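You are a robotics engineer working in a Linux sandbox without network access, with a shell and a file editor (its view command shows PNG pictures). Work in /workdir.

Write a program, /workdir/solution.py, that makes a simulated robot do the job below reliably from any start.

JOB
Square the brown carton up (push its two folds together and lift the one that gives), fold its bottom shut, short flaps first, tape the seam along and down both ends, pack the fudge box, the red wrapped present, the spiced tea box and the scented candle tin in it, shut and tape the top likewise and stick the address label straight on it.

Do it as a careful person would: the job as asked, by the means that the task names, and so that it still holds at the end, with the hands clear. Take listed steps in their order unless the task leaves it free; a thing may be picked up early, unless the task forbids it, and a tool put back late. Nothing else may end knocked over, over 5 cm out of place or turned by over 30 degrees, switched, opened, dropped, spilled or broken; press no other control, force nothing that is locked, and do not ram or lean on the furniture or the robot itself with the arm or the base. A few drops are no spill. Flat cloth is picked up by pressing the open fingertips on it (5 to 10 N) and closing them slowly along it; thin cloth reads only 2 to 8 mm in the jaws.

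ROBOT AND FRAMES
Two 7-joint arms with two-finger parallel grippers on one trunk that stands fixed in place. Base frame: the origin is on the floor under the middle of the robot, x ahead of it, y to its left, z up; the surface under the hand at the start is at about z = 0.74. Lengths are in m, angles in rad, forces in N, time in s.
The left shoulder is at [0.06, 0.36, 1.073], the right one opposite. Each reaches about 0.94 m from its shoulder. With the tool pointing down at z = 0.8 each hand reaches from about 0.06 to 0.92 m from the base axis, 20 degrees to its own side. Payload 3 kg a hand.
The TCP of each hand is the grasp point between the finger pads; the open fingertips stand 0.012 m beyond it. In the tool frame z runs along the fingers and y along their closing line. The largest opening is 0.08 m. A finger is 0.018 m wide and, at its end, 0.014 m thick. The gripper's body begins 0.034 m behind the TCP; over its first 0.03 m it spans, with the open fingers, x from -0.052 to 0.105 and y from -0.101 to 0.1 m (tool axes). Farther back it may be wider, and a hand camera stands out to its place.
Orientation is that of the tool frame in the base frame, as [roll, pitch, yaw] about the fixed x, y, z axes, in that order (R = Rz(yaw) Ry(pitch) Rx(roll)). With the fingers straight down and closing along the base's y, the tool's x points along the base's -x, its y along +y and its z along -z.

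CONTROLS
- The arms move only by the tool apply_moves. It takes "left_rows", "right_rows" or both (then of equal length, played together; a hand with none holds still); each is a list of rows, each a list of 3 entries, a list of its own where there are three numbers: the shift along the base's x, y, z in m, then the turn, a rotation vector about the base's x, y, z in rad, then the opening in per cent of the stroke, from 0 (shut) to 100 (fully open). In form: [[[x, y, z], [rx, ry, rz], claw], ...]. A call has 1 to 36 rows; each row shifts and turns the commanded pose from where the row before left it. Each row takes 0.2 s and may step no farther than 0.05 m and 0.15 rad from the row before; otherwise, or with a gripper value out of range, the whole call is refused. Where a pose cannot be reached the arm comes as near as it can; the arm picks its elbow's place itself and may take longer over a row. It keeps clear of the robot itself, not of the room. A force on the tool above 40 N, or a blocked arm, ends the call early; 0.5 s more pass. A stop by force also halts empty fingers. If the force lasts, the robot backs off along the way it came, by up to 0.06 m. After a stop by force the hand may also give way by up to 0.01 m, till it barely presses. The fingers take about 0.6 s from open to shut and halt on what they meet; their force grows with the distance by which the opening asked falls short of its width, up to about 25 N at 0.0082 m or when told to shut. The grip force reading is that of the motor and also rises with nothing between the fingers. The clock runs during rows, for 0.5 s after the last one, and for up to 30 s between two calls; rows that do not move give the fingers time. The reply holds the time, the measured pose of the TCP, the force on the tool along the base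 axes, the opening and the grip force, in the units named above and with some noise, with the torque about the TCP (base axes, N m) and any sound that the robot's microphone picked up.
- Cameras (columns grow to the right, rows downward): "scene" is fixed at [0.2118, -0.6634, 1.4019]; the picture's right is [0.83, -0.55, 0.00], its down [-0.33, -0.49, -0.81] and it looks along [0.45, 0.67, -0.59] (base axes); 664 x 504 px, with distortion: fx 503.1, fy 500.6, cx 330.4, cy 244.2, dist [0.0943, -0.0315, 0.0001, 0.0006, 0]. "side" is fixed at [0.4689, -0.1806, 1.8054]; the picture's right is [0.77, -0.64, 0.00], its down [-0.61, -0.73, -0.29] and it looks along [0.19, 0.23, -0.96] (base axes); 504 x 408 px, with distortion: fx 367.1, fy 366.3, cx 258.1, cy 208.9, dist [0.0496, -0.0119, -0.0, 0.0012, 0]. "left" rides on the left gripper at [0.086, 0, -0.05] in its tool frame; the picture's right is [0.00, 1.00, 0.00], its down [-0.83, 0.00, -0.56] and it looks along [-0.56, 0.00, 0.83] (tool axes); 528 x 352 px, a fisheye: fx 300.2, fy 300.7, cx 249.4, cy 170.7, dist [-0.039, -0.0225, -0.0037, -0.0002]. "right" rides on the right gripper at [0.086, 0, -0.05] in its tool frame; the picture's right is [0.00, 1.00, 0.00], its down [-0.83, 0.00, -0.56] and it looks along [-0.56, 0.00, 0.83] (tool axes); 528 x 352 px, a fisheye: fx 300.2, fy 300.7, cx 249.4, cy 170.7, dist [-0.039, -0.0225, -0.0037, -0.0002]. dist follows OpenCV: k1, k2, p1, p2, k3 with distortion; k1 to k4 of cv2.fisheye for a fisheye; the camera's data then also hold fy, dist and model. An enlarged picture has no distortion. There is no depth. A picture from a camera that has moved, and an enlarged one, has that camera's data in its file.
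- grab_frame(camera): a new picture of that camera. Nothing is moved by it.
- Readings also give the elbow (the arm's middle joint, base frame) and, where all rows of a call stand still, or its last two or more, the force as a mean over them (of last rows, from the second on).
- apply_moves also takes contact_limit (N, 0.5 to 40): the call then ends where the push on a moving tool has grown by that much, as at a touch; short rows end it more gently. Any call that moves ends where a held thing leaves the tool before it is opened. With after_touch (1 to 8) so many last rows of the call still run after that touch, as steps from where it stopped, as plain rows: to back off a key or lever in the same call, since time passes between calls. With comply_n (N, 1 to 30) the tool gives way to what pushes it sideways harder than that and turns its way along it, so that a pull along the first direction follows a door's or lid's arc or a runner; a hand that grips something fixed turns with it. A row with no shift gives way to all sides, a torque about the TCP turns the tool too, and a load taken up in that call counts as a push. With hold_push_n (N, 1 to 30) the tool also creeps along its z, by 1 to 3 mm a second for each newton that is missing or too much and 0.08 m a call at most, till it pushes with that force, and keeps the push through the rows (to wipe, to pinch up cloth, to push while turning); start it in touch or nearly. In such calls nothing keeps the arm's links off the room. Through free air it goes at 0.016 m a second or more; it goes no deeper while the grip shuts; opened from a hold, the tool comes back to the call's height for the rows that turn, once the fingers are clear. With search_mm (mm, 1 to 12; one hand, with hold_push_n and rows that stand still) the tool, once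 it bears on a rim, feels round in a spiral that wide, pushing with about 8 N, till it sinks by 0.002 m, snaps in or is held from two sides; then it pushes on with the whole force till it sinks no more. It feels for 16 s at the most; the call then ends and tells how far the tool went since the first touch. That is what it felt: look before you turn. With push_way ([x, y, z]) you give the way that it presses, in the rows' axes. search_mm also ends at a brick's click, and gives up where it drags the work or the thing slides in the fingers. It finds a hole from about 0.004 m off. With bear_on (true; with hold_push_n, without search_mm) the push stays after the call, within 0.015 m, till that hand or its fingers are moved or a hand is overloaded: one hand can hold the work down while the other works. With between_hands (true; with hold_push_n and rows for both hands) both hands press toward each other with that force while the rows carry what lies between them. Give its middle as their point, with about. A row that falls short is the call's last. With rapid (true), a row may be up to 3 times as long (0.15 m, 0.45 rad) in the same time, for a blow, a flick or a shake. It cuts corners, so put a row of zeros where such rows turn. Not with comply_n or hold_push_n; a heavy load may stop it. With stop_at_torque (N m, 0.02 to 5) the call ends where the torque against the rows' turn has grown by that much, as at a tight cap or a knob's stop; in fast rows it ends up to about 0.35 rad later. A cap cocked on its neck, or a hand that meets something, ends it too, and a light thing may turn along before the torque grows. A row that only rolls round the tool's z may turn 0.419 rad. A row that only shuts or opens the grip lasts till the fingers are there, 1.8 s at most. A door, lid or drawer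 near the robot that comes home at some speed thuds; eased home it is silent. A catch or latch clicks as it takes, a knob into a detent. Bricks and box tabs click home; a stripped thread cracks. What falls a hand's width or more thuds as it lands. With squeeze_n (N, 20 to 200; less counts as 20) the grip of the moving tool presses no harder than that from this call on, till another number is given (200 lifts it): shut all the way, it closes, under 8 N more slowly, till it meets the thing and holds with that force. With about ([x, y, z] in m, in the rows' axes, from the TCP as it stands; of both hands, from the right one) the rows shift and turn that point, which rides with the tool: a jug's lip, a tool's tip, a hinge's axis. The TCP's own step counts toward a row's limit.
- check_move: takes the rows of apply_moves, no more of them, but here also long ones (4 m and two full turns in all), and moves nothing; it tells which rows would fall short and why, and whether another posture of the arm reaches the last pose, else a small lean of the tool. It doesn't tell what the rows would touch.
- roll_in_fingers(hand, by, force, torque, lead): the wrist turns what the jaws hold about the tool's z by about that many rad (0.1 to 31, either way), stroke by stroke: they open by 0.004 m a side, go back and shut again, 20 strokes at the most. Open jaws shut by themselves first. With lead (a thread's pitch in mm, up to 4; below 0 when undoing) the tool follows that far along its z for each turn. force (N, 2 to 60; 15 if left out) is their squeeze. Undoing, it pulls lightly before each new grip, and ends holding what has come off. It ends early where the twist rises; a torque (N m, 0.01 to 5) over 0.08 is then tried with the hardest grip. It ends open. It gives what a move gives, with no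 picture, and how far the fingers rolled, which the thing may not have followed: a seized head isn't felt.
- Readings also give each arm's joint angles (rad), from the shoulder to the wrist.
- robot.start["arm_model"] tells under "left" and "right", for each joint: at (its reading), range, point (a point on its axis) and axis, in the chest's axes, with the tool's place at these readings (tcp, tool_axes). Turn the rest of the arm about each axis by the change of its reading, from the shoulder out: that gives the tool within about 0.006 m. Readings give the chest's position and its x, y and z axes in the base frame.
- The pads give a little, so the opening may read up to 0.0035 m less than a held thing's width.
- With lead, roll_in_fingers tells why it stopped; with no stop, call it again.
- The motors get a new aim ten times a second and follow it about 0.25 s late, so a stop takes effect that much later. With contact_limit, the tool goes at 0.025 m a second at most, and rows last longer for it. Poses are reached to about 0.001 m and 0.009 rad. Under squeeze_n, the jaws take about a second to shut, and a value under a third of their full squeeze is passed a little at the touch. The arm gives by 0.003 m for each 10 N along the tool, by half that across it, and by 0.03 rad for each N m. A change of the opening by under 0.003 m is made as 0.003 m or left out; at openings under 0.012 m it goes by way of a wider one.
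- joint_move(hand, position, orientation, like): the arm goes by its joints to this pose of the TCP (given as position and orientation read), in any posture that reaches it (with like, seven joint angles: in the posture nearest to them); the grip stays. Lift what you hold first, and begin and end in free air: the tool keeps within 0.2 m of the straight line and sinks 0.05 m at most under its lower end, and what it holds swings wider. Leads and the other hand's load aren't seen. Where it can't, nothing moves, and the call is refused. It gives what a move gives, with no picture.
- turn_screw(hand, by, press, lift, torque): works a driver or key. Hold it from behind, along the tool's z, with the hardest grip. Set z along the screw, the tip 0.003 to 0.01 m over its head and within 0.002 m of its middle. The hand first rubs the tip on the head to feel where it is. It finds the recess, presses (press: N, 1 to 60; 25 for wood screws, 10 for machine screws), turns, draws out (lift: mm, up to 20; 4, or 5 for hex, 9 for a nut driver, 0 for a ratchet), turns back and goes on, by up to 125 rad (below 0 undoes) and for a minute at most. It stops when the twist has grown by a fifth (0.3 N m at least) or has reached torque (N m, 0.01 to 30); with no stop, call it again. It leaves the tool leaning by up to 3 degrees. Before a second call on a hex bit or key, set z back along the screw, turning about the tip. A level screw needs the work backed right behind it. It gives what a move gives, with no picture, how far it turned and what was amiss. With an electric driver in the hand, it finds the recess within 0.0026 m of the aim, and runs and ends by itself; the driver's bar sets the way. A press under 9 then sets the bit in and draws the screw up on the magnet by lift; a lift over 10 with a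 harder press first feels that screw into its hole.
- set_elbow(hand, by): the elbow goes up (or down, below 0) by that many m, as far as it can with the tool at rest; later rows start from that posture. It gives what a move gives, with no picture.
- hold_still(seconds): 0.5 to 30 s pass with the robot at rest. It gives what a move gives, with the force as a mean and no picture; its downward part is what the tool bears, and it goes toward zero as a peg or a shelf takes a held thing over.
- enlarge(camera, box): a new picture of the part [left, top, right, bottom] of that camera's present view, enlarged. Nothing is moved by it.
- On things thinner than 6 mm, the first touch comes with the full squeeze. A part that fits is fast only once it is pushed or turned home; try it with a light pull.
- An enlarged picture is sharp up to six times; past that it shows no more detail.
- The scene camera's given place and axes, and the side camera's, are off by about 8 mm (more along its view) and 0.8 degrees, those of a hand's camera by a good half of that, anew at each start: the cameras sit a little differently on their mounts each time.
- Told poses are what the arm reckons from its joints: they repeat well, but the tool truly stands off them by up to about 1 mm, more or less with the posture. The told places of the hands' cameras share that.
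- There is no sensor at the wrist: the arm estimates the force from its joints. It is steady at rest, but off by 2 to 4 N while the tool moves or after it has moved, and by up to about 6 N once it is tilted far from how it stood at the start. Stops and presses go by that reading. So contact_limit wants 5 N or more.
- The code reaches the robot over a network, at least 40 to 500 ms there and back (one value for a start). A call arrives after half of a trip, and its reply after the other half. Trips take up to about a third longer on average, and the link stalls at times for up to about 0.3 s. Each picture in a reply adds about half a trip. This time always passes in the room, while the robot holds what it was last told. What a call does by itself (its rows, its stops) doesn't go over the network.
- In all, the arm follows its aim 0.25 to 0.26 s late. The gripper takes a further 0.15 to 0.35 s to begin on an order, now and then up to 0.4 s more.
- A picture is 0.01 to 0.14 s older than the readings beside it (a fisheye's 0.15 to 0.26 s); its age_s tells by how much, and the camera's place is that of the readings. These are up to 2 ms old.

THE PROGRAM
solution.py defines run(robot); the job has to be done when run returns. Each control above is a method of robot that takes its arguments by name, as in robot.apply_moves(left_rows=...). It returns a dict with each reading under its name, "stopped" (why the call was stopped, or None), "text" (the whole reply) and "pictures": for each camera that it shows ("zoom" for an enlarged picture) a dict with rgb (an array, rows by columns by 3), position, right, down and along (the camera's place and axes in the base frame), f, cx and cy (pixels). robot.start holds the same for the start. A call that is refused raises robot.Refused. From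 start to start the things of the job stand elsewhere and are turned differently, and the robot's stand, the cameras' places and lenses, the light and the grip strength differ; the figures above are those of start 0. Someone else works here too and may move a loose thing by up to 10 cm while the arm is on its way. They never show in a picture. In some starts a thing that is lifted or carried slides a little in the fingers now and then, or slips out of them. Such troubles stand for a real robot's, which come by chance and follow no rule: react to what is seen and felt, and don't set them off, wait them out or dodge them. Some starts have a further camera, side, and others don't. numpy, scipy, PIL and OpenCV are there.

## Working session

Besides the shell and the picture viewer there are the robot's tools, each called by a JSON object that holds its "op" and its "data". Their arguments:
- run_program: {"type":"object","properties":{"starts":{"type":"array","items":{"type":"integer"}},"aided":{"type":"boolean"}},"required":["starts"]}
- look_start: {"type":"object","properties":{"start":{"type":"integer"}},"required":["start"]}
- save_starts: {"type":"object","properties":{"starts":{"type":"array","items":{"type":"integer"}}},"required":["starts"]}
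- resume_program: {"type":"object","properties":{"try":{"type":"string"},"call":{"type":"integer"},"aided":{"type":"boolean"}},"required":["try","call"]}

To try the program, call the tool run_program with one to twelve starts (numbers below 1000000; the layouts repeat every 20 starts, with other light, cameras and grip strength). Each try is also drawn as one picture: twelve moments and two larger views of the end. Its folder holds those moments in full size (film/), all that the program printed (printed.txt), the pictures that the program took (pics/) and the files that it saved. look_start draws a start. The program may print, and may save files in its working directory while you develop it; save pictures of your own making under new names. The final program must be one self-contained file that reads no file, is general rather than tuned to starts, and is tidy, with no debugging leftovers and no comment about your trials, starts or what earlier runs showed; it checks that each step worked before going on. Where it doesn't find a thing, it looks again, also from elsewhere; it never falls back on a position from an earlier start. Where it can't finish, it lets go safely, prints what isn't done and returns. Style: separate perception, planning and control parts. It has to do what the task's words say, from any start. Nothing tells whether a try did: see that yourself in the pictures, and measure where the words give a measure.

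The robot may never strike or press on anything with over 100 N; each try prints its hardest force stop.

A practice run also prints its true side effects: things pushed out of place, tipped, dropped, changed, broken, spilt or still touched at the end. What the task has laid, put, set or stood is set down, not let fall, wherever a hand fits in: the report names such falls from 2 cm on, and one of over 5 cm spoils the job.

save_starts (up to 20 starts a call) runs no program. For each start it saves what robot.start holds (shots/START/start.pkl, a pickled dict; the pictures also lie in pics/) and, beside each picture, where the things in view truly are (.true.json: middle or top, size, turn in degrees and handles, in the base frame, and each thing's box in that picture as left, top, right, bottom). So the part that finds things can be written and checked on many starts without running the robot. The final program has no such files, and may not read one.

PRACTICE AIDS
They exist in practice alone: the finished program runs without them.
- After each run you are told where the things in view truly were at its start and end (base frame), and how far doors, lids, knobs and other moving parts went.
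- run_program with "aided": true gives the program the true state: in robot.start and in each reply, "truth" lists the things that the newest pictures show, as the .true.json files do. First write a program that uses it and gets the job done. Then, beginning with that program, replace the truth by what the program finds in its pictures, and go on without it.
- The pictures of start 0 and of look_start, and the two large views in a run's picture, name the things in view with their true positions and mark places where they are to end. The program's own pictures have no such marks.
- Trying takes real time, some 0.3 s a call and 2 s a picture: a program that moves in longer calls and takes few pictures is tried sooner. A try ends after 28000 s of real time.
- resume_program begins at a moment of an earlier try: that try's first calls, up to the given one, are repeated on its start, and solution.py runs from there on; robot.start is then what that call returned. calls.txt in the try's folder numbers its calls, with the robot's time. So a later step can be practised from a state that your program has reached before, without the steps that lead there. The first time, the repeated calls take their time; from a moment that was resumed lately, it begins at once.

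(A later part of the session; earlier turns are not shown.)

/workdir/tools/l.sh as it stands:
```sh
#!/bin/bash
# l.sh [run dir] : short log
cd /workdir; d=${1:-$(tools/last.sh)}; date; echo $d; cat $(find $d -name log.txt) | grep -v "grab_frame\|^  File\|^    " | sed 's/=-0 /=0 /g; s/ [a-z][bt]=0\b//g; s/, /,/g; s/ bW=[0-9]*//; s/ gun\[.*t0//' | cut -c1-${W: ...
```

```bash
cd /workdir && cat src/10_base.py src/30_plan.py
```

```text
"""Sets up a flat carton, tapes its bottom, packs it, tapes its top and labels it.

Parts: geometry and dimensions, perception (pictures to poses), planning (poses to
hand paths), control (paths to robot calls) and the job, which checks every step.
Lengths are in metres and angles in degrees unless they are named otherwise.
"""
from collections import namedtuple

import cv2
import numpy as np
from scipy import ndimage
from scipy.optimize import least_squares
from scipy.spatial.transform import Rotation

# ======================================================================== geometry

X, Y, Z = np.eye(3)
HANDS = ('left', 'right')
SIDE = {'left': 1, 'right': -1}

Pose = namedtuple('Pose', 'p R grip', defaults=(None, None, None))


def unit(v):
    v = np.asarray(v, float)
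    return v / np.linalg.norm(v)


def sin(deg):
    return np.sin(np.radians(deg))


def cos(deg):
    return np.cos(np.radians(deg))


def heading(deg):
    return np.array([cos(deg), sin(deg), 0.0])


def wrap(angle, period=360, about=0):
    return (angle - about + period / 2) % period - period / 2 + about


def rot(axis, deg):
    return Rotation.from_rotvec(unit(axis) * np.radians(deg)).as_matrix()


def rotvec(R):
    return Rotation.from_matrix(R).as_rotvec()


def tool_axes(fingers, camera_side):
    """The tool frame with its z along `fingers` and its x towards `camera_side`."""
    z = unit(fingers)
    x = unit(camera_side - np.dot(camera_side, z) * z)
    return np.column_stack([x, np.cross(z, x), z])


def shifted(pose, by):
    return pose._replace(p=pose.p + by)


DOWN = tool_axes(-Z, -X)

# ====================================================================== dimensions

TABLE = 0.74
TIP = 0.012                                # fingertips beyond the TCP
STROKE = 0.08
CAMERA_AT = np.array([0.086, 0, -0.05])    # hand camera in the tool frame
CAMERA_TILT = 34.3

HALF_LONG, HALF_SHORT = 0.1118, 0.0768     # carton middle to the middle of its walls
WALL, FLAP, BOARD = 0.101, 0.075, 0.0035
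SHORT_DROP = 0.004                         # the short flaps hinge lower than the long ones
RIM_ON_FLAPS = TABLE + FLAP + WALL + 0.0005
RIM_ON_BOTTOM = TABLE + WALL + 0.0015

GUN_HEIGHT = 0.769                         # mid-plane of the lying tape gun
GUN_GRIP = np.array([-0.041, -0.017, 0])   # in the gun's frame
GUN_ROLLER = np.array([0.141, -0.050, 0])
HANDLE_WIDTH = 0.022

LABEL_SIZE = (0.114, 0.076)
LABEL_HEIGHT = 0.815
MAT_TOP = TABLE + 0.006

Item = namedtuple('Item', 'name length width height round')
FUDGE = Item('fudge box', 0.075, 0.044, 0.030, False)
PRESENT = Item('red wrapped present', 0.070, 0.046, 0.034, False)
TEA = Item('spiced tea box', 0.066, 0.046, 0.038, False)
CANDLE = Item('scented candle tin', 0.052, 0.052, 0.037, True)
ITEMS = (FUDGE, PRESENT, TEA, CANDLE)


class Place:
    """A point with a level heading: u points along the heading and v to its left."""

    def __init__(self, p, yaw):
        self.p, self.yaw = np.asarray(p, float), float(yaw)
        self.u, self.v = heading(yaw), heading(yaw + 90)

    def at(self, along=0.0, across=0.0, up=0.0):
        return self.p + along * self.u + across * self.v + up * Z

    def local(self, point):
        d = np.asarray(point) - self.p
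        return np.stack([d @ self.u, d @ self.v, d @ Z], -1)


class Carton(Place):
    """A standing carton: p is the middle of its upper rim and u runs along the seam.

    The upper flaps are 'near', 'far' (short) and 'left', 'right' (long). A flap's angle
    is 0 upright, 90 shut and below 0 when it is spread outwards."""

    def __init__(self, p, yaw, shear=0.0, flaps=None):
        super().__init__(p, yaw)
        self.shear, self.flaps = shear, flaps or {}

    def hinge(self, flap):
        """The middle of a flap's hinge and the level direction into the carton."""
        side, ahead = HALF_SHORT * heading(self.yaw + 90 + self.shear), heading(self.yaw + self.shear)
        return {'left': (self.p + side, -self.v),
                'right': (self.p - side, self.v),
                'near': (self.at(-HALF_LONG, 0, -SHORT_DROP), ahead),
                'far': (self.at(HALF_LONG, 0, -SHORT_DROP), -ahead)}[flap]

    def squared(self, share=1.0):
        """The same carton with that share of its shear taken out."""
        return Carton(self.p, self.yaw + 0.3 * share * self.shear, (1 - share) * self.shear, self.flaps)

# ======================================================================== planning

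FLAT_PLACE = Place((0.57, -0.105, TABLE), 0)    # clear of the mat and the tape gun
WORK_PLACE = Place((0.585, -0.09, TABLE), -15)
TRAVEL_HEIGHT = 1.08


def look_pose(target, distance, bearing, tilt=26):
    """A hand whose camera sees `target` above the fingers, looking along `bearing`."""
    sight = sin(tilt) * heading(bearing) - cos(tilt) * Z
    R = rot(Z, bearing) @ rot(Y, 26 - tilt) @ DOWN
    return Pose(np.asarray(target) - distance * sight - R @ CAMERA_AT, R, 100)


def carton_looks(middle, distance=0.36):
    return {hand: look_pose(middle, distance, -65 * SIDE[hand], 34) for hand in HANDS}


def park_pose(hand):
    return Pose(np.array([0.5, -0.04 + 0.36 * SIDE[hand], TRAVEL_HEIGHT]), rot(Z, -45 * SIDE[hand]) @ DOWN)


def drag_poses(flat, lift=0.0):
    """Both hands' fingertips pressed on the flat carton, whose folds run along u."""
    return {hand: Pose(flat.at(0, 0.01 + 0.11 * SIDE[hand], 0.0192 + lift),
                       tool_axes(-Z, SIDE[hand] * flat.v), 70) for hand in HANDS}


# opening angle, rise of the left fold, squeeze, lean of the left and of the right hand
SQUARING = ((0, 0, .012, -10, 2), (1, 1, .012, -10, 2), (2, 2, .012, -10, 2), (4, 4, .012, -10, 2),
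            (8, 8, .012, -10, 2), (15, 12, .008, -5, 2), (25, 15, .003, 0, 5), (40, 16, 0, 10, 10),
            (60, 24, 0, 20, 20), (75, 30, 0, 35, 30), (90, 34, 0, 45, 35))
FOLD_HOLD = 0.012    # the folds are held this far from their middle, towards the bottom flaps


def fold_poses(flat, opened, rise, squeeze, left_lean, right_lean):
    """The fingers' sides against the two folds while the carton rocks on the crease between them."""
    crease = flat.at(-FOLD_HOLD, -0.035)
    fall = opened - rise
    contact = {'left': crease + (0.22 * cos(rise) + 0.001 - squeeze) * flat.v + (0.0055 + 0.22 * sin(rise)) * Z,
               'right': crease - (0.15 * cos(fall) - squeeze) * flat.v + (0.005 + 0.15 * sin(fall)) * Z}
    poses = {}
    for hand, lean, depth in (('left', left_lean, 0.006), ('right', right_lean, 0.0045)):
        R = rot(flat.u, -SIDE[hand] * lean) @ tool_axes(-Z, SIDE[hand] * flat.v)
        poses[hand] = Pose(contact[hand] - R @ [-0.009, 0, TIP - depth], R, 48)
    return poses


def upending(flat):
    """Hand poses that lift the opened carton and stand it on its top flaps, and its middle then."""
    held = fold_poses(flat, *SQUARING[-1])
    axis = flat.at(-FOLD_HOLD, -0.006, 0.129)
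    standing = TABLE + FLAP + WALL / 2 + FOLD_HOLD - axis[2]
    path = []
    for turn, rise in ((0, 0.045), (30, 0.055), (60, 0.05), (90, 0.035), (90, standing)):
        Q = rot(flat.v, turn)
        path.append({hand: Pose(axis + Q @ (pose.p - axis) + rise * Z - 0.008 * SIDE[hand] * flat.v, Q @ pose.R)
                     for hand, pose in held.items()})
    return path, axis


def flap_pinch(carton):
    return Pose(carton.hinge('left')[0] + 0.062 * Z, tool_axes(-Z, -carton.u), 45)


def flap_touch(carton, flap, angle, outside, lean, along=0.0, gap=0.0, grip=70):
    """Fingers that lean outwards and touch a flap near its edge, from outside or from inside."""
    hinge, inward = carton.hinge(flap)
    side = 1 if outside else -1
    reach = sin(angle) * inward + cos(angle) * Z
    face = sin(angle) * Z - cos(angle) * inward
    shaft = cos(lean) * Z - sin(lean) * inward
    out = -cos(lean) * inward - sin(lean) * Z
    if side * (angle + lean) < 0:
        tip = hinge + FLAP * reach + side * (0.0108 + gap) * out - 0.018 * shaft
    else:
        tip = hinge + (FLAP - 0.018) * reach + side * (0.0108 + gap) * face
    return Pose(tip + 0.004 * shaft + along * carton.u, tool_axes(-shaft, out), grip)


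def angles_between(start, end, step=12):
    return np.linspace(start, end, int(abs(end - start) / step) + 2)


def flap_sweep(carton, flap, start, end, outside, lean, **options):
    return [flap_touch(carton, flap, a, outside, lean, **options) for a in angles_between(start, end)]


def crease_press(carton, flap, angle):
    """Fingertips that press a short flap past shut, so that it springs back less."""
    hinge, inward = carton.hinge(flap)
    depth = 0.024
    corner = hinge + (depth + 0.002) / np.tan(np.radians(angle - 90)) * inward - depth * Z
    R = tool_axes(-cos(16) * Z + sin(16) * inward, -inward)
    return Pose(corner - R @ [0.009, 0, TIP], R, 70)


def short_flap_hold(carton):
    """The gripper's body lies across both short flaps, leaving room for the right flap."""
    return Pose(carton.at(0, 0.036, -0.040), tool_axes(-Z, carton.v), 0)


HOLD_AT = -0.082    # where along the seam the left hand holds the long flaps down


def left_flap_push(carton, angle, gap=0.0):
    """Shut fingers behind the left flap, turned so that they can open across the seam afterwards."""
    hinge, inward = carton.hinge('left')
    lean = np.interp(angle, [-60, 20], [22, 0])
    reach = sin(angle) * inward + cos(angle) * Z
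    face = sin(angle) * Z - cos(angle) * inward
    shaft = cos(lean) * Z - sin(lean) * inward
    out = -cos(lean) * inward - sin(lean) * Z
    if angle < -lean:
        tip = hinge + FLAP * reach + (0.016 + gap) * out - 0.016 * shaft
    else:
        tip = hinge + (FLAP - 0.018) * reach + 0.0058 * face + 0.010 * out
    return Pose(tip + 0.008 * shaft + HOLD_AT * carton.u, tool_axes(-shaft, -carton.u), 0)


def seam_hold(carton, lift, grip):
    return Pose(carton.at(HOLD_AT, 0, BOARD / 2 + TIP + lift), tool_axes(-Z, -carton.u), grip)


def top_hold(carton, along, across, lean, lift):
    """Fingertips on the shut flaps, with the hand leaning out of the tape gun's way."""
    shaft = cos(lean) * Z + sin(lean) * carton.v
    return Pose(carton.at(along, across, 0.002 + lift) + TIP * shaft, tool_axes(-shaft, carton.v), 60)


# The gun is too nose-heavy for the pads alone, so the hand leans till the handle's end lies under it.
GUN_HOLD = rot(Y, -17.5) @ DOWN


def gun_grasp(gun):
    return Pose(gun.at(*GUN_GRIP), rot(Z, gun.yaw) @ GUN_HOLD, 55)


def gun_pose(carton, along, up, pitch, across=0.0):
    """The hand that holds the gun's roller at a point of the seam's plane, nose down by `pitch`."""
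    axes = rot(Z, carton.yaw) @ rot(Y, pitch) @ rot(X, 90)
    return Pose(carton.at(along, across, up) + axes @ (GUN_GRIP - GUN_ROLLER), axes @ GUN_HOLD)


def gun_path(carton, marks, step):
    path = []
    for a, b in zip(np.array(marks[:-1]), np.array(marks[1:])):
        n = int(np.ceil(max(np.hypot(*(b - a)[:2]) / step, abs(b[2] - a[2]) / 4, 1)))
        path += [gun_pose(carton, *(a + (b - a) * k / n)) for k in range(1, n + 1)]
    return path


# the roller's way as (along the seam, above the rim, pitch of the gun)
TAPE_READY = (0.140, -0.045, 100)
TAPE_START = [TAPE_READY, (0.128, -0.045, 100), (0.119, -0.045, 100)]
TAPE_UP = [TAPE_START[-1], (0.120, -0.035, 100), (0.120, -0.002, 100), (0.119, 0.007, 100),
           (0.114, 0.013, 100), (0.106, 0.014, 97), (0.095, 0.0125, 95)]
TAPE_FAR_HALF = [TAPE_UP[-1], (0.03, 0.0125, 95)]
TAPE_NEAR_HALF = [TAPE_FAR_HALF[-1], (-0.06, 0.0122, 85), (-0.102, 0.0115, 60)]
TAPE_DOWN = [TAPE_NEAR_HALF[-1], (-0.114, 0.010, 50), (-0.121, 0.002, 40), (-0.121, -0.01, 33), (-0.121, -0.072, 33)]
TAPE_CUT = [TAPE_DOWN[-1], (-0.123, -0.072, 44), (-0.124, -0.072, 50)]
TAPE_LEAVE = [TAPE_CUT[-1], (-0.135, -0.072, 58), (-0.175, -0.072, 62)]


def clamp_poses(carton, height, pitch, roll, gap):
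    """Level hands whose fingertips face each other on the long walls, rolled about their common axis."""
    poses = {}
    for hand in HANDS:
        out = SIDE[hand] * carton.v
        R = rot(np.cross(out, Z), pitch) @ rot(carton.v, -roll) @ tool_axes(-out, Z)
        touch = np.array([*carton.p[:2], height]) + (HALF_SHORT + BOARD / 2 + gap) * out
        poses[hand] = Pose(touch + (0.004 + 0.005 * sin(pitch)) * out - 0.008 * R[:, 2], R, 80)
    return poses


# Where an item goes: the hand's place along and across the seam, its lean along the seam (to
# pass the short wall), its lean from the camera's side and how far off its middle the item is held.
Slot = namedtuple('Slot', 'along across lean tilt off_middle')
SLOTS = {FUDGE: Slot(0.057, -0.004, 20, 9, 0), PRESENT: Slot(-0.057, -0.004, -20, 9, 0),
         TEA: Slot(0, -0.006, 0, 8, 0.018), CANDLE: Slot(0, 0.042, 0, 20, 0)}
GRASP_DEPTH = 0.001    # of the TCP below an item's top


def item_grasp(item, place):
    """`place` is the middle of the item's top; the camera looks along u."""
    slot = SLOTS[item]
    R = rot(place.v, slot.tilt) @ tool_axes(-Z, -place.u)
    return Pose(place.at(-slot.off_middle, 0, -GRASP_DEPTH), R, 100 * (item.width + 0.026) / STROKE)


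def item_release(item, carton):
    slot = SLOTS[item]
    R = rot(carton.v, -slot.lean) @ rot(carton.u, slot.tilt) @ tool_axes(-Z, carton.v)
    hang = (item.height - GRASP_DEPTH) * cos(slot.lean) + item.width / 2 * abs(sin(slot.lean))
    height = max(TABLE + 0.009 + hang, 0.793 if slot.lean else 0)
    return Pose(np.array([*carton.at(slot.along, slot.across)[:2], height]), R)


LABEL_BITE = 0.010    # how far in from its end the label is pinched


def label_hand(place, along, up, pitch, grip=None):
    """Fingertips at a point over the label's middle line, closing across the label's face."""
    fingers = cos(pitch) * place.u - sin(pitch) * Z
    return Pose(place.at(along, 0, up) - TIP * fingers, tool_axes(fingers, place.v), grip)


def label_press(place, along, lift, lean, grip):
    shaft = cos(lean) * Z + sin(lean) * place.u
    return Pose(place.at(along, 0, lift + 0.009 * abs(sin(lean))) + TIP * shaft,
                tool_axes(-shaft, place.u if lean > 0 else -place.u), grip)


def label_place(carton):
    return Place(carton.at(0, 0.035, BOARD / 2), carton.yaw)
```

```bash
cd /workdir && cat src/40_control.py src/50_job.py src/80_truth.py src/90_dev.py dev/t1.py
```

```text
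# ========================================================================= control


class Trouble(Exception):
    """A step did not work."""


def swing_and_twist(hand, R):
    """Splits a hand's orientation into its lean and its turn, within the wrist's range."""
    axis = np.cross(-Z, R[:, 2])
    lean = np.arctan2(np.linalg.norm(axis), -R[2, 2])
    swing = axis * lean / max(np.linalg.norm(axis), 1e-9)
    x = Rotation.from_rotvec(-swing).apply(R[:, 0])
    return swing, wrap(np.degrees(np.arctan2(-x[1], -x[0])), about=-70 * SIDE[hand])


class Arms:
    """Plays paths of absolute hand poses and keeps the newest readings."""

    def __init__(self, robot):
        self.robot = robot
        self.reading = dict(robot.start)
        self.aim = {hand: self.measured(hand)._replace(grip=min(100, 100 * self.opening(hand) / STROKE))
                    for hand in HANDS}
        self.heard = ''

    def measured(self, hand):
        R = Rotation.from_euler('xyz', self.reading[hand + '_orientation']).as_matrix()
        return Pose(np.array(self.reading[hand + '_position'], float), R)

    def opening(self, hand):
        return self.reading[hand + '_opening']

    def force(self, hand):
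        return np.array(self.reading[hand + '_force'], float)

    def adopt_measured(self, hand):
        self.aim[hand] = self.measured(hand)._replace(grip=self.aim[hand].grip)

    def move(self, left=None, right=None, step=0.04, turn=0.13, wait=0, may_stop=False, **options):
        """Takes a pose or a list of poses for each hand; parts of a pose that are None stay as they are.

        Returns whether the whole path was played; raises Trouble if not, unless `may_stop`."""
        paths = {hand: [path] if isinstance(path, Pose) else list(path)
                 for hand, path in zip(HANDS, (left, right)) if path is not None}
        rows, ends = self._rows(paths, step, turn, wait)
        fell_short = False
        for first in range(0, len(next(iter(rows.values()))), 36):
            batch = {hand + '_rows': rows[hand][first:first + 36] for hand in rows}
            reply = self.robot.apply_moves(**batch, **options)
            self.reading.update(reply)
            self.heard += ''.join(line for line in reply['text'].splitlines() if 'heard' in line)
            if reply['stopped']:
                for hand in rows:
                    self.aim[hand] = self.measured(hand)._replace(grip=batch[hand + '_rows'][-1][2])
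                if may_stop:
                    return False
                raise Trouble('a move was stopped: %s' % reply['stopped'])
            fell_short |= 'out of reach' in reply['text']
        self.aim.update(ends)
        if fell_short:
            missed = max(np.linalg.norm(self.measured(hand).p - ends[hand].p) for hand in ends)
            for hand in ends:
                self.adopt_measured(hand)
            if missed > 0.012:
                raise Trouble('a pose was out of reach')
        return True

    def _rows(self, paths, step, turn, wait):
        rows = {hand: [] for hand in paths}
        at = {hand: self.aim[hand] for hand in paths}
        for i in range(max(map(len, paths.values()))):
            legs = {}
            for hand, path in paths.items():
                goal = Pose(*(old if new is None else new for old, new in zip(at[hand], path[min(i, len(path) - 1)])))
                legs[hand] = goal.p - at[hand].p, rotvec(goal.R @ at[hand].R.T), float(goal.grip)
                at[hand] = goal
            n = max(1, *(int(np.ceil(max(np.linalg.norm(shift) / step, np.linalg.norm(spin) / turn) - 1e-6))
                         for shift, spin, _ in legs.values()))
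            for hand, (shift, spin, grip) in legs.items():
                rows[hand] += [[(shift / n).tolist(), (spin / n).tolist(), grip]] * n
        for hand in paths:
            rows[hand] += [[[0, 0, 0], [0, 0, 0], float(at[hand].grip)]] * wait
        return rows, at

    def move_both(self, path, **options):
        """Plays a list of {hand: pose}."""
        return self.move(**{hand: [poses[hand] for poses in path] for hand in HANDS}, **options)

    def shift(self, by, hands=HANDS, **options):
        return self.move(**{hand: shifted(self.aim[hand], by) for hand in hands}, **options)

    def grip(self, hand, opening, **options):
        self.move(**{hand: Pose(grip=opening)}, wait=2, **options)

    def bear_down(self, hand, force, rows=8):
        """Presses down with `force`, which lasts till that hand is moved."""
        self.move(**{hand: Pose()}, wait=rows, hold_push_n=force, bear_on=True, push_way=[0, 0, -1])
        self.adopt_measured(hand)

    def travel(self, left=None, right=None, height=TRAVEL_HEIGHT, wait=0, **options):
        """Through free air: up to `height`, across with the wrist turning its feasible way, and down."""
        goals = {hand: goal for hand, goal in zip(HANDS, (left, right)) if goal is not None}
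        paths = {}
        for hand, goal in goals.items():
            start = self.aim[hand]
            a, b = (np.array([*pose.p[:2], max(pose.p[2], height)]) for pose in (start, goal))
            (swing_a, twist_a), (swing_b, twist_b) = (swing_and_twist(hand, pose.R) for pose in (start, goal))
            paths[hand] = [Pose(a)]
            for t in (0.25, 0.5, 0.75, 1):
                lean = Rotation.from_rotvec(swing_a + t * (swing_b - swing_a)).as_matrix()
                paths[hand].append(Pose(a + t * (b - a), lean @ rot(Z, twist_a + t * (twist_b - twist_a)) @ DOWN,
                                        goal.grip))
            paths[hand].append(goal)
        self.move(**paths, step=0.048, turn=0.145, wait=wait, **options)
        self.true_up(*goals)

    def true_up(self, *hands):
        """In free air: takes out what presses and stops have left between the aim and the real pose."""
        goals = {}
        for hand in hands:
            aim, real = self.aim[hand], self.measured(hand)
            if np.linalg.norm(aim.p - real.p) > 0.0018 or np.linalg.norm(rotvec(aim.R @ real.R.T)) > 0.016:
                goals[hand] = aim
                self.adopt_measured(hand)
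        if goals:
            self.move(**goals)

    def picture(self, hand):
        return self.robot.grab_frame(camera=hand)['pictures'][hand]

# ============================================================================= job

GENTLE, FIRM = 20, 200    # squeeze of the jaws in N


class Job:
    def __init__(self, robot):
        self.arms = Arms(robot)
        self.eyes = Eyes(self.arms)
        self.carton = None

    def look(self, **poses):
        self.arms.travel(**poses, wait=1)
        return [self.eyes.view(hand) for hand in poses]

    # ------------------------------------------------------------------ setting up

    def find_flat(self, near):
        views = self.look(**carton_looks(near.p, 0.42))
        return self.eyes.flat_carton(views, near)

    def lay_out(self):
        flat = self.find_flat(Place((0.63, -0.14, TABLE), 0))
        arms = self.arms
        arms.travel(**drag_poses(flat, 0.02), height=0.9)
        arms.move(**drag_poses(flat), step=0.008, wait=1)
        way = [Place(flat.p + t * (FLAT_PLACE.p - flat.p), flat.yaw + t * (FLAT_PLACE.yaw - flat.yaw))
               for t in np.linspace(0.2, 1, 5)]
        arms.move_both([drag_poses(place) for place in way], step=0.012, turn=0.06)
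        self.flat = self.find_flat(FLAT_PLACE)

    def square_up(self):
        arms, flat = self.arms, self.flat
        ready = fold_poses(flat, 0, 0, -0.006, *SQUARING[0][3:])
        arms.travel(**{hand: shifted(pose, 0.02 * Z) for hand, pose in ready.items()}, height=0.9)
        arms.move(**{hand: shifted(pose, 0.004 * Z) for hand, pose in ready.items()}, step=0.008)
        arms.move(**ready, step=0.001)
        for stages in (SQUARING[:1], SQUARING[1:3], SQUARING[3:5], SQUARING[5:]):
            arms.move_both([fold_poses(flat, *stage) for stage in stages], step=0.006, turn=0.06)
        path, middle = upending(flat)
        arms.move_both(path, step=0.01, turn=0.06)
        squeezed, loose = ({hand: shifted(pose, -inward * SIDE[hand] * flat.v) for hand, pose in path[-1].items()}
                           for inward in (0.040, -0.018))
        arms.move(**squeezed, step=0.005)
        arms.robot.hold_still(seconds=14)
        arms.move(**loose, step=0.008)
        arms.shift(0.24 * Z)
        self.carton = Carton((*middle[:2], RIM_ON_FLAPS), flat.yaw + 56)

    def find_carton(self, state):
        views = self.look(**carton_looks(self.carton.p))
        self.carton = self.eyes.carton(views, self.carton, state)
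        return self.carton

    def bring_to_work_place(self):
        arms, carton = self.arms, self.find_carton('open')
        goal = Carton((*WORK_PLACE.p[:2], carton.p[2]), WORK_PLACE.yaw)
        take, put = flap_pinch(carton), flap_pinch(goal)._replace(grip=None)
        arms.travel(left=shifted(take, 0.04 * Z), right=park_pose('right'))
        arms.move(left=take, step=0.015)
        arms.grip('left', 0, squeeze_n=GENTLE)
        arms.move(left=[shifted(take._replace(grip=None), 0.02 * Z), shifted(put, 0.02 * Z), put], step=0.015, turn=0.08)
        arms.grip('left', 45)
        self.carton = goal

    # ----------------------------------------------------------------------- flaps

    def spread(self, flaps):
        """`flaps` gives each hand one of two opposite flaps, so that their pushes cancel."""
        arms, carton = self.arms, self.carton.squared(0.5)
        inside = {hand: flap_touch(carton, flap, 0, False, 18, gap=0.008) for hand, flap in flaps.items()}
        arms.travel(**{hand: shifted(pose, 0.04 * Z) for hand, pose in inside.items()})
        arms.move(**{hand: [inside[hand]] + flap_sweep(carton, flap, 0, -130, False, 18)
                     + flap_sweep(carton, flap, -118, -50, False, 18, gap=0.003) for hand, flap in flaps.items()})

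    def fold_short_flaps(self, start):
        arms, carton = self.arms, self.carton.squared()
        flaps = {'left': 'near', 'right': 'far'}
        behind = {hand: flap_touch(carton, flap, start, True, 22, gap=0.015) for hand, flap in flaps.items()}
        arms.travel(**{hand: shifted(pose, 0.05 * Z) for hand, pose in behind.items()})
        arms.move(**{hand: [behind[hand]] + flap_sweep(carton, flap, start, 70, True, 22)
                     + [crease_press(carton, flap, 125)] for hand, flap in flaps.items()}, step=0.015, wait=1)
        arms.move(**{hand: flap_touch(carton, flap, 40, True, 22) for hand, flap in flaps.items()}, step=0.02)

    def fold_long_flaps(self):
        """Ends with the left hand holding both flaps down."""
        arms, carton = self.arms, self.carton
        hold = short_flap_hold(carton)
        push = dict(outside=True, lean=35, along=0.075, grip=0)
        behind = flap_touch(carton, 'right', -88, gap=0.015, **push)
        arms.travel(left=shifted(hold, 0.09 * Z), right=shifted(behind, 0.08 * Z))
        arms.move(left=hold, right=behind, step=0.012)
        arms.move(right=flap_sweep(carton, 'right', -88, 50, **push))
        arms.move(left=shifted(hold, 0.10 * Z + 0.015 * carton.v), step=0.02)
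        shut = shifted(flap_touch(carton, 'right', 90, **push), -0.004 * Z)
        behind = left_flap_push(carton, -88, gap=0.015)
        arms.move(left=shifted(behind, 0.10 * Z))
        arms.move(left=behind, right=flap_sweep(carton, 'right', 60, 80, **push) + [shut], step=0.02)
        arms.move(left=[left_flap_push(carton, a) for a in angles_between(-88, 88)] + [seam_hold(carton, 0.0005, 0)])
        arms.grip('left', 90)
        arms.move(left=seam_hold(carton, -0.003, 90), step=0.005)
        arms.shift(0.06 * Z - 0.03 * carton.v, ['right'])
        arms.bear_down('left', 16)

    # ------------------------------------------------------------------------ tape

    def take_gun(self):
        arms = self.arms
        views = self.look(right=look_pose((0.62, -0.42, GUN_HEIGHT), 0.34, 0, 20))
        self.gun = self.eyes.gun(views)
        grasp = gun_grasp(self.gun)
        arms.travel(right=shifted(grasp, 0.04 * Z), height=0.9)
        arms.move(right=grasp, step=0.01)
        arms.grip('right', 0, squeeze_n=FIRM)
        self.eyes.view('right')
        arms.shift(0.2 * Z, ['right'], step=0.02)

    def put_gun_back(self):
        arms, grasp = self.arms, gun_grasp(self.gun)._replace(grip=None)
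        arms.travel(right=shifted(grasp, 0.025 * Z), height=self.carton.p[2] + 0.22)
        arms.move(right=shifted(grasp, 0.001 * Z), step=0.005)
        arms.grip('right', 60)

    def hold_top(self, along, across, lean, force):
        arms = self.arms
        arms.move(left=[shifted(arms.aim['left'], 0.025 * Z), top_hold(self.carton, along, across, lean, 0.03)])
        arms.true_up('left')
        arms.move(left=top_hold(self.carton, along, across, lean, 0.004), step=0.012)
        arms.bear_down('left', force, rows=10)

    def tape(self):
        arms, carton = self.arms, self.carton
        arms.move(right=[gun_pose(carton, 0.16, 0.03, 100, -0.12), gun_pose(carton, 0.15, -0.03, 100)])
        arms.move(right=gun_pose(carton, *TAPE_READY), step=0.01)
        arms.true_up('right')
        self.eyes.view('right')
        idle = arms.force('right')[2]
        arms.move(right=gun_path(carton, TAPE_START, 0.003), wait=2)
        arms.move(right=gun_path(carton, TAPE_UP, 0.005), wait=2)
        sunk = 0.0
        for _ in range(4):
            missing = 7 - (arms.force('right')[2] - idle)
            if abs(missing) < 2.5:
                break
            sunk += missing / 4000
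            arms.move(right=shifted(gun_pose(carton, *TAPE_UP[-1]), -sunk * Z), wait=2)
        carton = Carton(carton.at(up=-sunk), carton.yaw)
        arms.move(right=gun_path(carton, TAPE_FAR_HALF, 0.008))
        self.hold_top(0, 0.058, 40, 16)
        arms.move(right=gun_path(carton, TAPE_NEAR_HALF, 0.008))
        self.hold_top(0.065, 0.005, 18, 20)
        arms.move(right=gun_path(carton, TAPE_DOWN, 0.005))
        arms.move(right=gun_path(carton, TAPE_CUT, 0.005), wait=2)
        arms.move(right=gun_path(carton, TAPE_LEAVE, 0.006))
        self.eyes.view('right')
        arms.travel(left=park_pose('left'))

    def shut_and_tape(self, short_flaps_at):
        self.fold_short_flaps(short_flaps_at)
        self.carton = self.find_carton('folding').squared()
        self.fold_long_flaps()
        self.carton = self.eyes.carton(self.look(right=look_pose(self.carton.at(0.02), 0.3, 110, 42)), self.carton, 'held')
        self.take_gun()
        self.tape()
        self.put_gun_back()
        self.look(left=look_pose(self.carton.at(-0.11, 0, -0.03), 0.27, -50, 55),
                  right=look_pose(self.carton.at(0.11, 0, -0.03), 0.27, 115, 50))
        self.find_carton('shut')

    def close_bottom(self):
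        self.find_carton('open')
        self.spread({'left': 'left', 'right': 'right'})
        self.find_carton('open')
        self.shut_and_tape(0)

    def turn_over(self):
        arms, carton = self.arms, self.carton
        low, air, high, squeeze = 0.8265, 0.94, 0.8355, -0.004
        arms.travel(**clamp_poses(carton, low + 0.13, 12, 0, 0.04))
        arms.move(**clamp_poses(carton, low, 12, 0, 0.015))
        arms.move(**clamp_poses(carton, low, 12, 0, squeeze), step=0.005, wait=2)
        arms.move_both([clamp_poses(carton, low + 0.02, 12, 0, squeeze), clamp_poses(carton, air, 0, 0, squeeze)],
                       step=0.02, turn=0.08)
        carton = Carton((*WORK_PLACE.p[:2], carton.p[2]), WORK_PLACE.yaw)
        arms.move_both([clamp_poses(carton, air, 0, roll, squeeze) for roll in (0, 60, 120, 180)])
        arms.move(**clamp_poses(carton, high + 0.02, 14, 180, squeeze), step=0.02, turn=0.08)
        arms.move(**clamp_poses(carton, high, 14, 180, squeeze), step=0.004)
        arms.move(**clamp_poses(carton, high, 14, 180, 0.015), step=0.008)
        arms.move(**clamp_poses(carton, high + 0.15, 14, 180, 0.04))
        self.carton = Carton((*carton.p[:2], RIM_ON_BOTTOM), carton.yaw)

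    # --------------------------------------------------------------------- packing

    def open_top(self):
        self.find_carton('open')
        self.spread({'left': 'left', 'right': 'right'})
        self.spread({'left': 'near', 'right': 'far'})
        self.find_carton('spread')

    def pack(self, item):
        arms = self.arms
        views = self.look(left=look_pose((0.58, 0.25, MAT_TOP + 0.03), 0.28, 0), right=park_pose('right'))
        place = self.eyes.item(views[:1], item)
        arms.travel(left=shifted(item_grasp(item, place), 0.07 * Z), height=0.9, wait=1)
        place = self.eyes.item([self.eyes.view('left')], item, place)
        grasp = item_grasp(item, place)
        arms.move(left=[shifted(grasp, 0.03 * Z), grasp], step=0.012)
        arms.grip('left', 0, squeeze_n=GENTLE)
        release = item_release(item, self.carton)
        above = shifted(release, 0.13 * Z)
        arms.shift(0.04 * Z, ['left'], step=0.015)
        arms.travel(left=above, height=above.p[2], wait=1)
        self.eyes.view('left')
        arms.move(left=shifted(release, 0.06 * Z), step=0.025)
        arms.move(left=release, step=0.008)
        arms.grip('left', 100 * (item.width + 0.008) / STROKE)
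        arms.move(left=[shifted(release, 0.02 * Z), above], step=0.02, wait=1)
        self.eyes.view('left')

    def close_top(self):
        self.find_carton('spread')
        self.shut_and_tape(-88)

    # ----------------------------------------------------------------------- label

    def stick_label(self):
        arms = self.arms
        views = self.look(left=look_pose((0.75, 0.21, LABEL_HEIGHT), 0.22, 0), right=park_pose('right'))
        label = self.eyes.label(views[:1])
        end = -LABEL_SIZE[0] / 2
        arms.travel(left=label_hand(label, end - 0.03, 0.02, 35, 40), height=0.95, wait=1)
        self.eyes.view('left')
        arms.move(left=[label_hand(label, end - 0.02, 0, 35), label_hand(label, end + LABEL_BITE, 0, 35)], step=0.01)
        arms.grip('left', 0, squeeze_n=FIRM)
        arms.move(left=[label_hand(label, end + 0.004, 0.015, 35), label_hand(label, end - 0.02, 0.05, 35)], step=0.006)
        place = label_place(self.carton)
        arms.travel(left=label_hand(place, -0.025, 0.11, 35), height=0.96, wait=1)
        self.eyes.view('left')
        arms.move(left=[label_hand(place, *mark) for mark in
                        ((-0.021, 0.08, 35), (-0.029, 0.06, 35), (-0.042, 0.035, 40), (-0.044, 0.022, 42))], step=0.005)
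        arms.travel(right=shifted(label_press(place, 0.04, 0.06, 22, 0), 0.03 * place.u), height=1.0)
        arms.move(right=[label_press(place, 0.04, 0.01, 22, 0), label_press(place, 0.04, -0.0035, 22, 0)], step=0.008)
        arms.grip('left', 12)
        arms.move(left=[label_hand(place, -0.058, 0.020, 42), label_hand(place, -0.07, 0.022, 42)], step=0.003)
        arms.move(left=label_hand(place, -0.11, 0.07, 42))
        arms.travel(left=park_pose('left'))
        arms.shift(0.03 * Z, ['right'])
        arms.travel(right=park_pose('right'))
        path = []
        for along in np.linspace(0.046, -0.046, 5):
            path += [label_press(place, along, lift, 0, 45) for lift in (0.008, -0.003, -0.003, 0.008)]
        arms.travel(left=path[0], height=0.95)
        arms.move(left=path, step=0.008)
        self.find_carton('shut')

    def steps(self):
        return [('lay the carton out', self.lay_out), ('square the carton up', self.square_up),
                ('carry', self.bring_to_work_place),
                ('shut and tape the bottom', self.close_bottom), ('turn the carton over', self.turn_over),
                ('open the top', self.open_top),
                *(('pack the ' + item.name, lambda item=item: self.pack(item)) for item in ITEMS),
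                ('shut and tape the top', self.close_top), ('stick the label on', self.stick_label)]

class Eyes:
    def __init__(s, arms): s.arms = arms
    def view(s, hand): return s.arms.picture(hand)
    def flat_carton(s, views, near): return true_flat()
    def carton(s, views, near, state): return true_carton(near)
    def gun(s, views):
        t = TRUTH.get('red tape gun', dict(centre=[0.65,-0.416], yaw=8.5)); return Place([*t['centre'][:2], GUN_HEIGHT], t['yaw'])
    def item(s, views, item, near=None):
        t = TRUTH[item.name]; return Place(np.array(t['centre']) + item.height / 2 * Z, 0 if item.round else wrap(t['yaw'], 180))
    def label(s, views):
        t = TRUTH['address label']; return Place(t['centre'], t['yaw'] + 90)
import sys, time, traceback
np.set_printoptions(precision=4, suppress=True, linewidth=200)
_LOG = open('log.txt', 'w'); TRUTH = {}; FRESH = {}
def log(*a): print(*a, file=_LOG, flush=True)
def true_flat():
    t = TRUTH['brown carton']; return Place([*(np.array(t['centre']) + 0.075 * heading(t['yaw']))[:2], TABLE], t['yaw'] + 90)
def true_wall():
    w = [(180 - t['now'] if 'back' in n else t['now']) for n, t in FRESH.items() if n.endswith('wall') and 'now' in t]
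    return w[0] if w else 90
def true_carton(near):
    t = TRUTH['brown carton']; c = np.array(t['centre']); sg = 1 if c[2] > 0.83 else -1; w = true_wall(); yaw = t['yaw']
    m = c + HALF_SHORT * heading(yaw + sg * w)
    if 'brown carton back wall' in FRESH: m = (c + FRESH['brown carton back wall']['centre']) / 2
    if 'brown carton left wall' in FRESH and 'brown carton right wall' in FRESH:
        d = np.array(FRESH['brown carton right wall']['centre']) - FRESH['brown carton left wall']['centre']; yaw = np.degrees(np.arctan2(d[1], d[0]))
    return Carton([*m[:2], RIM_ON_FLAPS if sg > 0 else RIM_ON_BOTTOM], wrap(yaw, 180, near.yaw), sg * (w - 90))
def state():
    o = []; c = FRESH.get('brown carton')
    if c: o.append('C%s y%s t%s' % (c['centre'], c['yaw'], c['tilt']))
    o += sorted('%s=%.0f' % (''.join(w[0] for w in n.split()[2:-1]) + ('W' if n.endswith('wall') else ''), t['now']) for n, t in FRESH.items() if n.startswith('brown carton ') and 'now' in t)
    o += ['%s%s y%s t%s' % (n.split()[-1][:3] if 'gun' in n or 'label' in n else n[:5], t['centre'], t['yaw'], t['tilt']) for n, t in FRESH.items() if n in WATCH]
    return ' '.join(o)
WATCH = set()
class Spy:
    def __init__(s, r, n0=0): s.r = r; s.start = r.start; s.Refused = r.Refused; s.n = n0; s.note(r.start)
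    def note(s, reply):
        if reply.get('truth') is not None:
            FRESH.clear(); FRESH.update({t['name']: t for t in reply['truth']}); TRUTH.update(FRESH)
    def __getattr__(s, name):
        def call(**kw):
            reply = getattr(s.r, name)(**kw); s.n += 1; s.note(reply)
            f = sys._getframe(1); who = []
            while f:
                if isinstance(f.f_locals.get('self'), Job): who.append('%s:%d' % (f.f_code.co_name, f.f_lineno))
                f = f.f_back
            extra = [l for l in reply['text'].split('\n') if not l.startswith(('time', 'left_', 'right_', 'chest', 'left joints', 'right joints', 'stops so far'))]
            if name == 'apply_moves':
                hs = ' '.join('%s%s o%.1f' % (h[0].upper(), np.round(reply[h + '_force']).astype(int).tolist(), reply[h + '_opening'] * 1000) for h in HANDS)
                log(s.n, 't%.0f' % reply['time'], who[0] if who else '', hs, '|', state(), *(['!!', reply['stopped']] if reply['stopped'] else []), *[e[:200] for e in extra])
            else: log(s.n, name, kw.get('camera', ''), who[:2], state())
            return reply
        return call
def run(robot):
    job = Job(Spy(robot, CALL0)); steps = job.steps()
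    try: main(job, steps)
    except Exception: log(traceback.format_exc()); print(traceback.format_exc().splitlines()[-1])
def play(job, steps, a=0, b=99):
    for i, (name, f) in list(enumerate(steps))[a:b]:
        log('=====', i, name); WATCH.clear()
        WATCH.update([name[9:]] if name.startswith('pack') else ['address label'] if 'label' in name else ['red tape gun']); f()
CALL0 = 0
def main(job, steps): play(job, steps)
CALL0=16
def main(job,steps):
    a=job.arms; s={h:a.aim[h]._replace(grip=48) for h in HANDS}; log(s['left'].p,s['right'].p)
    def go(x,wait=2): log('stroke',x); a.move_both([{h:shifted(s[h],-x*SIDE[h]*Y) for h in HANDS}],step=0.008,wait=wait,may_stop=True)
    for x in (0.01,0.02,0.03,0.035,0.02,0.0,-0.018, 0.035,0.04,-0.018,0.04): go(x)
    go(0.04,25); go(-0.018); go(0.044); go(-0.018)
```

```bash
cd /workdir && ls tools && cat tools/b.sh tools/s.sh && tools/s.sh runs/053_start1 60 80; ls runs/053_start1 runs/053_start1/pics runs/053_start1/film
```

```text
b.sh
ik.py
l.sh
last.sh
mk.sh
mont.py
rect.py
s.sh
show.sh
#!/bin/bash
# b.sh [extra files] : truth-based dev build
cd /workdir; cat src/10_base.py src/30_plan.py src/40_control.py src/50_job.py src/80_truth.py src/90_dev.py "$@" > solution.py; python3 -m py_compile solution.py
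#!/bin/bash
# s.sh run_dir [from] [to] : very short log of calls from..to
cd /workdir; W=400 tools/l.sh $1 | tail -n +2 | awk -v a=${2:-0} -v b=${3:-9999} '($1+0>=a && $1+0<=b) || $1+0==0' | sed 's/ bb=90//; s/ fb=90//; s/ lb=90//; s/ rb=90//; s/ rW=[0-9]*//; s/ t90//; s/\[0\./[./g; s/,0\./,./g; s/,-0\./,-./g; s/\.0 / /g' | cut -c1-${W:-190}
runs/053_start1
===== 0 lay the carton out
===== 1 square the carton up
===== 2 carry
===== 3 shut and tape the bottom
60 t158 look:493 L[-4,-1,15] o71.4 R[0,-1,1] o79.8 | C[.595,-.009,.866] y172 bt=-2 ft=4 lW=88
62 t161 take_gun:592 L[-1,-1,16] o71.4 R[-2,-2,0] o44.1 | C[.595,-.008,.866] y172 bt=-2 rt=1
63 t163 take_gun:593 L[-2,0,16] o71.4 R[1,-4,1] o44.1 | C[.595,-.008,.866] y172 bt=-2 rt=1
64 t165 take_gun:594 L[-1,0,16] o71.4 R[0,-3,0] o22 | C[.595,-.008,.866] y172 bt=-2 rt=1
66 t168 take_gun:596 L[-1,0,16] o71.4 R[-2,-1,-4] o22 | C[.595,-.009,.866] y172 bt=-2 ft=4 gun[.648,-.42,.967] y10 t1
67 t174 tape:613 L[-2,0,16] o71.4 R[0,0,-7] o22 | C[.595,-.008,.866] y172 bt=-2 ft=4 gun[.802,-.116,1.013] y169 t91
68 t175 tape:614 L[-2,0,16] o71.4 R[0,1,-5] o22 | C[.595,-.008,.866] y172 bt=-2 ft=4 gun[.792,-.115,.998] y170 t90
70 t178 tape:618 L[-2,0,16] o71.4 R[4,0,-5] o22.4 | C[.595,-.008,.866] y172 bt=-2 rt=1 gun[.774,-.114,.999] y169 t90
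71 t184 tape:619 L[-2,0,16] o71.4 R[7,-2,1] o23.9 | C[.595,-.008,.866] y172 bt=-2 rt=1 gun[.743,-.109,1.067] y1 t90 heard: rip
72 t186 tape:628 L[-1,0,16] o71.4 R[9,-1,3] o32.7 | C[.595,-.008,.866] y172 bt=-2 rt=1 gun[.694,-.103,1.074] y-15 t85
73 t190 hold_top:606 L[-4,1,6] o48.6 R[2,-2,-7] o26.2 | C[.618,.04,.866] y138 bb=75 fb=69 ft=3 lW=88 lb=89 rb=89 gun[.683,-.107,1.059] y-48 t83 heard: rip
74 t191 hold_top:607 L[2,1,2] o47.9 R[2,-1,-7] o25.8 | C[.617,.04,.866] y137 bb=72 fb=64 ft=1 lW=88 lb=89 rb=89 gun[.681,-.107,1.059] y-59 t82
75 t192 hold_top:608 L[1,0,8] o47.1 R[3,-1,-5] o25.5 | C[.619,.042,.866] y136 ft=2 lW=87 gun[.68,-.108,1.058] y-67 t81
76 t196 hold_top:609 L[-2,1,16] o47.1 R[3,-1,-6] o25.5 | C[.619,.042,.866] y136 ft=2 lW=87 gun[.679,-.108,1.059] y-67 t81
77 t200 tape:630 L[-1,1,15] o47.1 R[1,-1,-7] o22 | C[.62,.043,.866] y136 ft=3 lW=87 gun[.453,-.085,1.067] y-45 t72
78 t202 hold_top:606 L[0,2,3] o47.9 R[1,0,-7] o22 | C[.678,-.02,.866] y131 bb=73 fb=65 ft=1 lW=88 lb=89 rb=89 gun[.454,-.085,1.067] y-45 t73
79 t203 hold_top:607 L[2,1,0] o47.9 R[-1,1,-5] o22 | C[.678,-.021,.866] y131 bb=69 fb=62 ft=1 lW=88 lb=89 rb=89 gun[.454,-.085,1.066] y-45 t73
80 t205 hold_top:608 L[1,0,6] o47.5 R[0,1,-6] o22 | C[.678,-.021,.866] y131 bb=88 fb=86 lW=88 gun[.454,-.085,1.067] y-45 t73
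===== 4 turn the carton over
Traceback (most recent call last):
<run_path>.Trouble: a pose was out of reach

runs/053_start1:
calls.txt
film
film.png
log.txt
pics
printed.txt
solution.py

runs/053_start1/film:
00_0s.png
01_16s.png
02_41s.png
03_67s.png
04_89s.png
05_102s.png
06_124s.png
07_142s.png
08_174s.png
09_195s.png
10_235s.png
11_254s.png

runs/053_start1/pics:
000_left.json
000_left.png
000_right.json
000_right.png
000_scene.json
000_scene.png
000_side.json
000_side.png
002_left.json
002_left.png
003_right.json
003_right.png
010_left.json
010_left.png
011_right.json
011_right.png
031_left.json
031_left.png
032_right.json
032_right.png
042_left.json
042_left.png
043_right.json
043_right.png
050_left.json
050_left.png
051_right.json
051_right.png
059_left.json
059_left.png
060_right.json
060_right.png
077_right.json
077_right.png
079_right.json
079_right.png
084_right.json
084_right.png
089_right.json
089_right.png
108_right.json
108_right.png
118_left.json
118_left.png
119_right.json
119_right.png
121_left.json
121_left.png
122_right.json
122_right.png
```

```bash
cd /workdir && cat tools/mont.py | head -30; sed -n 55,80p runs/053_start1/calls.txt | cut -c1-200; python3 tools/mont.py view/m.png 2 1.0 runs/053_start1/film/08_174s.png runs/053_start1/film/09_195s.png runs/053_start1/pics/079_right.png runs/053_start1/pics/084_right.png
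```

```text
import sys, cv2, numpy as np
def montage(paths, out, cols=2, scale=1.0, labels=True):
    ims=[cv2.imread(p) for p in paths]
    ims=[cv2.resize(i,None,fx=scale,fy=scale,interpolation=cv2.INTER_CUBIC if scale>1 else cv2.INTER_AREA) for i in ims]
    h=max(i.shape[0] for i in ims); w=max(i.shape[1] for i in ims)
    rows=(len(ims)+cols-1)//cols
    M=np.zeros((rows*h,cols*w,3),np.uint8)
    for k,i in enumerate(ims):
        i=i.copy()
        if labels:
            t='/'.join(paths[k].split('/')[-3:])[-34:]
            cv2.putText(i,t,(3,13),0,0.42,(0,0,0),3); cv2.putText(i,t,(3,13),0,0.42,(0,255,255),1)
        M[(k//cols)*h:(k//cols)*h+i.shape[0],(k%cols)*w:(k%cols)*w+i.shape[1]]=i
    cv2.imwrite(out,M)
if __name__=='__main__':
    montage(sys.argv[4:],sys.argv[1],int(sys.argv[2]),float(sys.argv[3]))
55 145.6 s apply_moves
56 146.9 s apply_moves
57 149.5 s apply_moves
58 152.8 s apply_moves
59 153.2 s grab_frame
60 158.3 s apply_moves
61 158.7 s grab_frame
62 161.2 s apply_moves
63 162.9 s apply_moves
64 164.8 s apply_moves
65 165.1 s grab_frame
66 168.2 s apply_moves
67 173.7 s apply_moves
68 174.9 s apply_moves
69 175.3 s grab_frame
70 178.5 s apply_moves
71 183.6 s apply_moves
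72 186.2 s apply_moves
73 189.9 s apply_moves
74 190.9 s apply_moves
75 192.4 s apply_moves
76 195.5 s apply_moves
77 200.1 s apply_moves
78 201.8 s apply_moves
79 202.9 s apply_moves
80 204.7 s apply_moves
```

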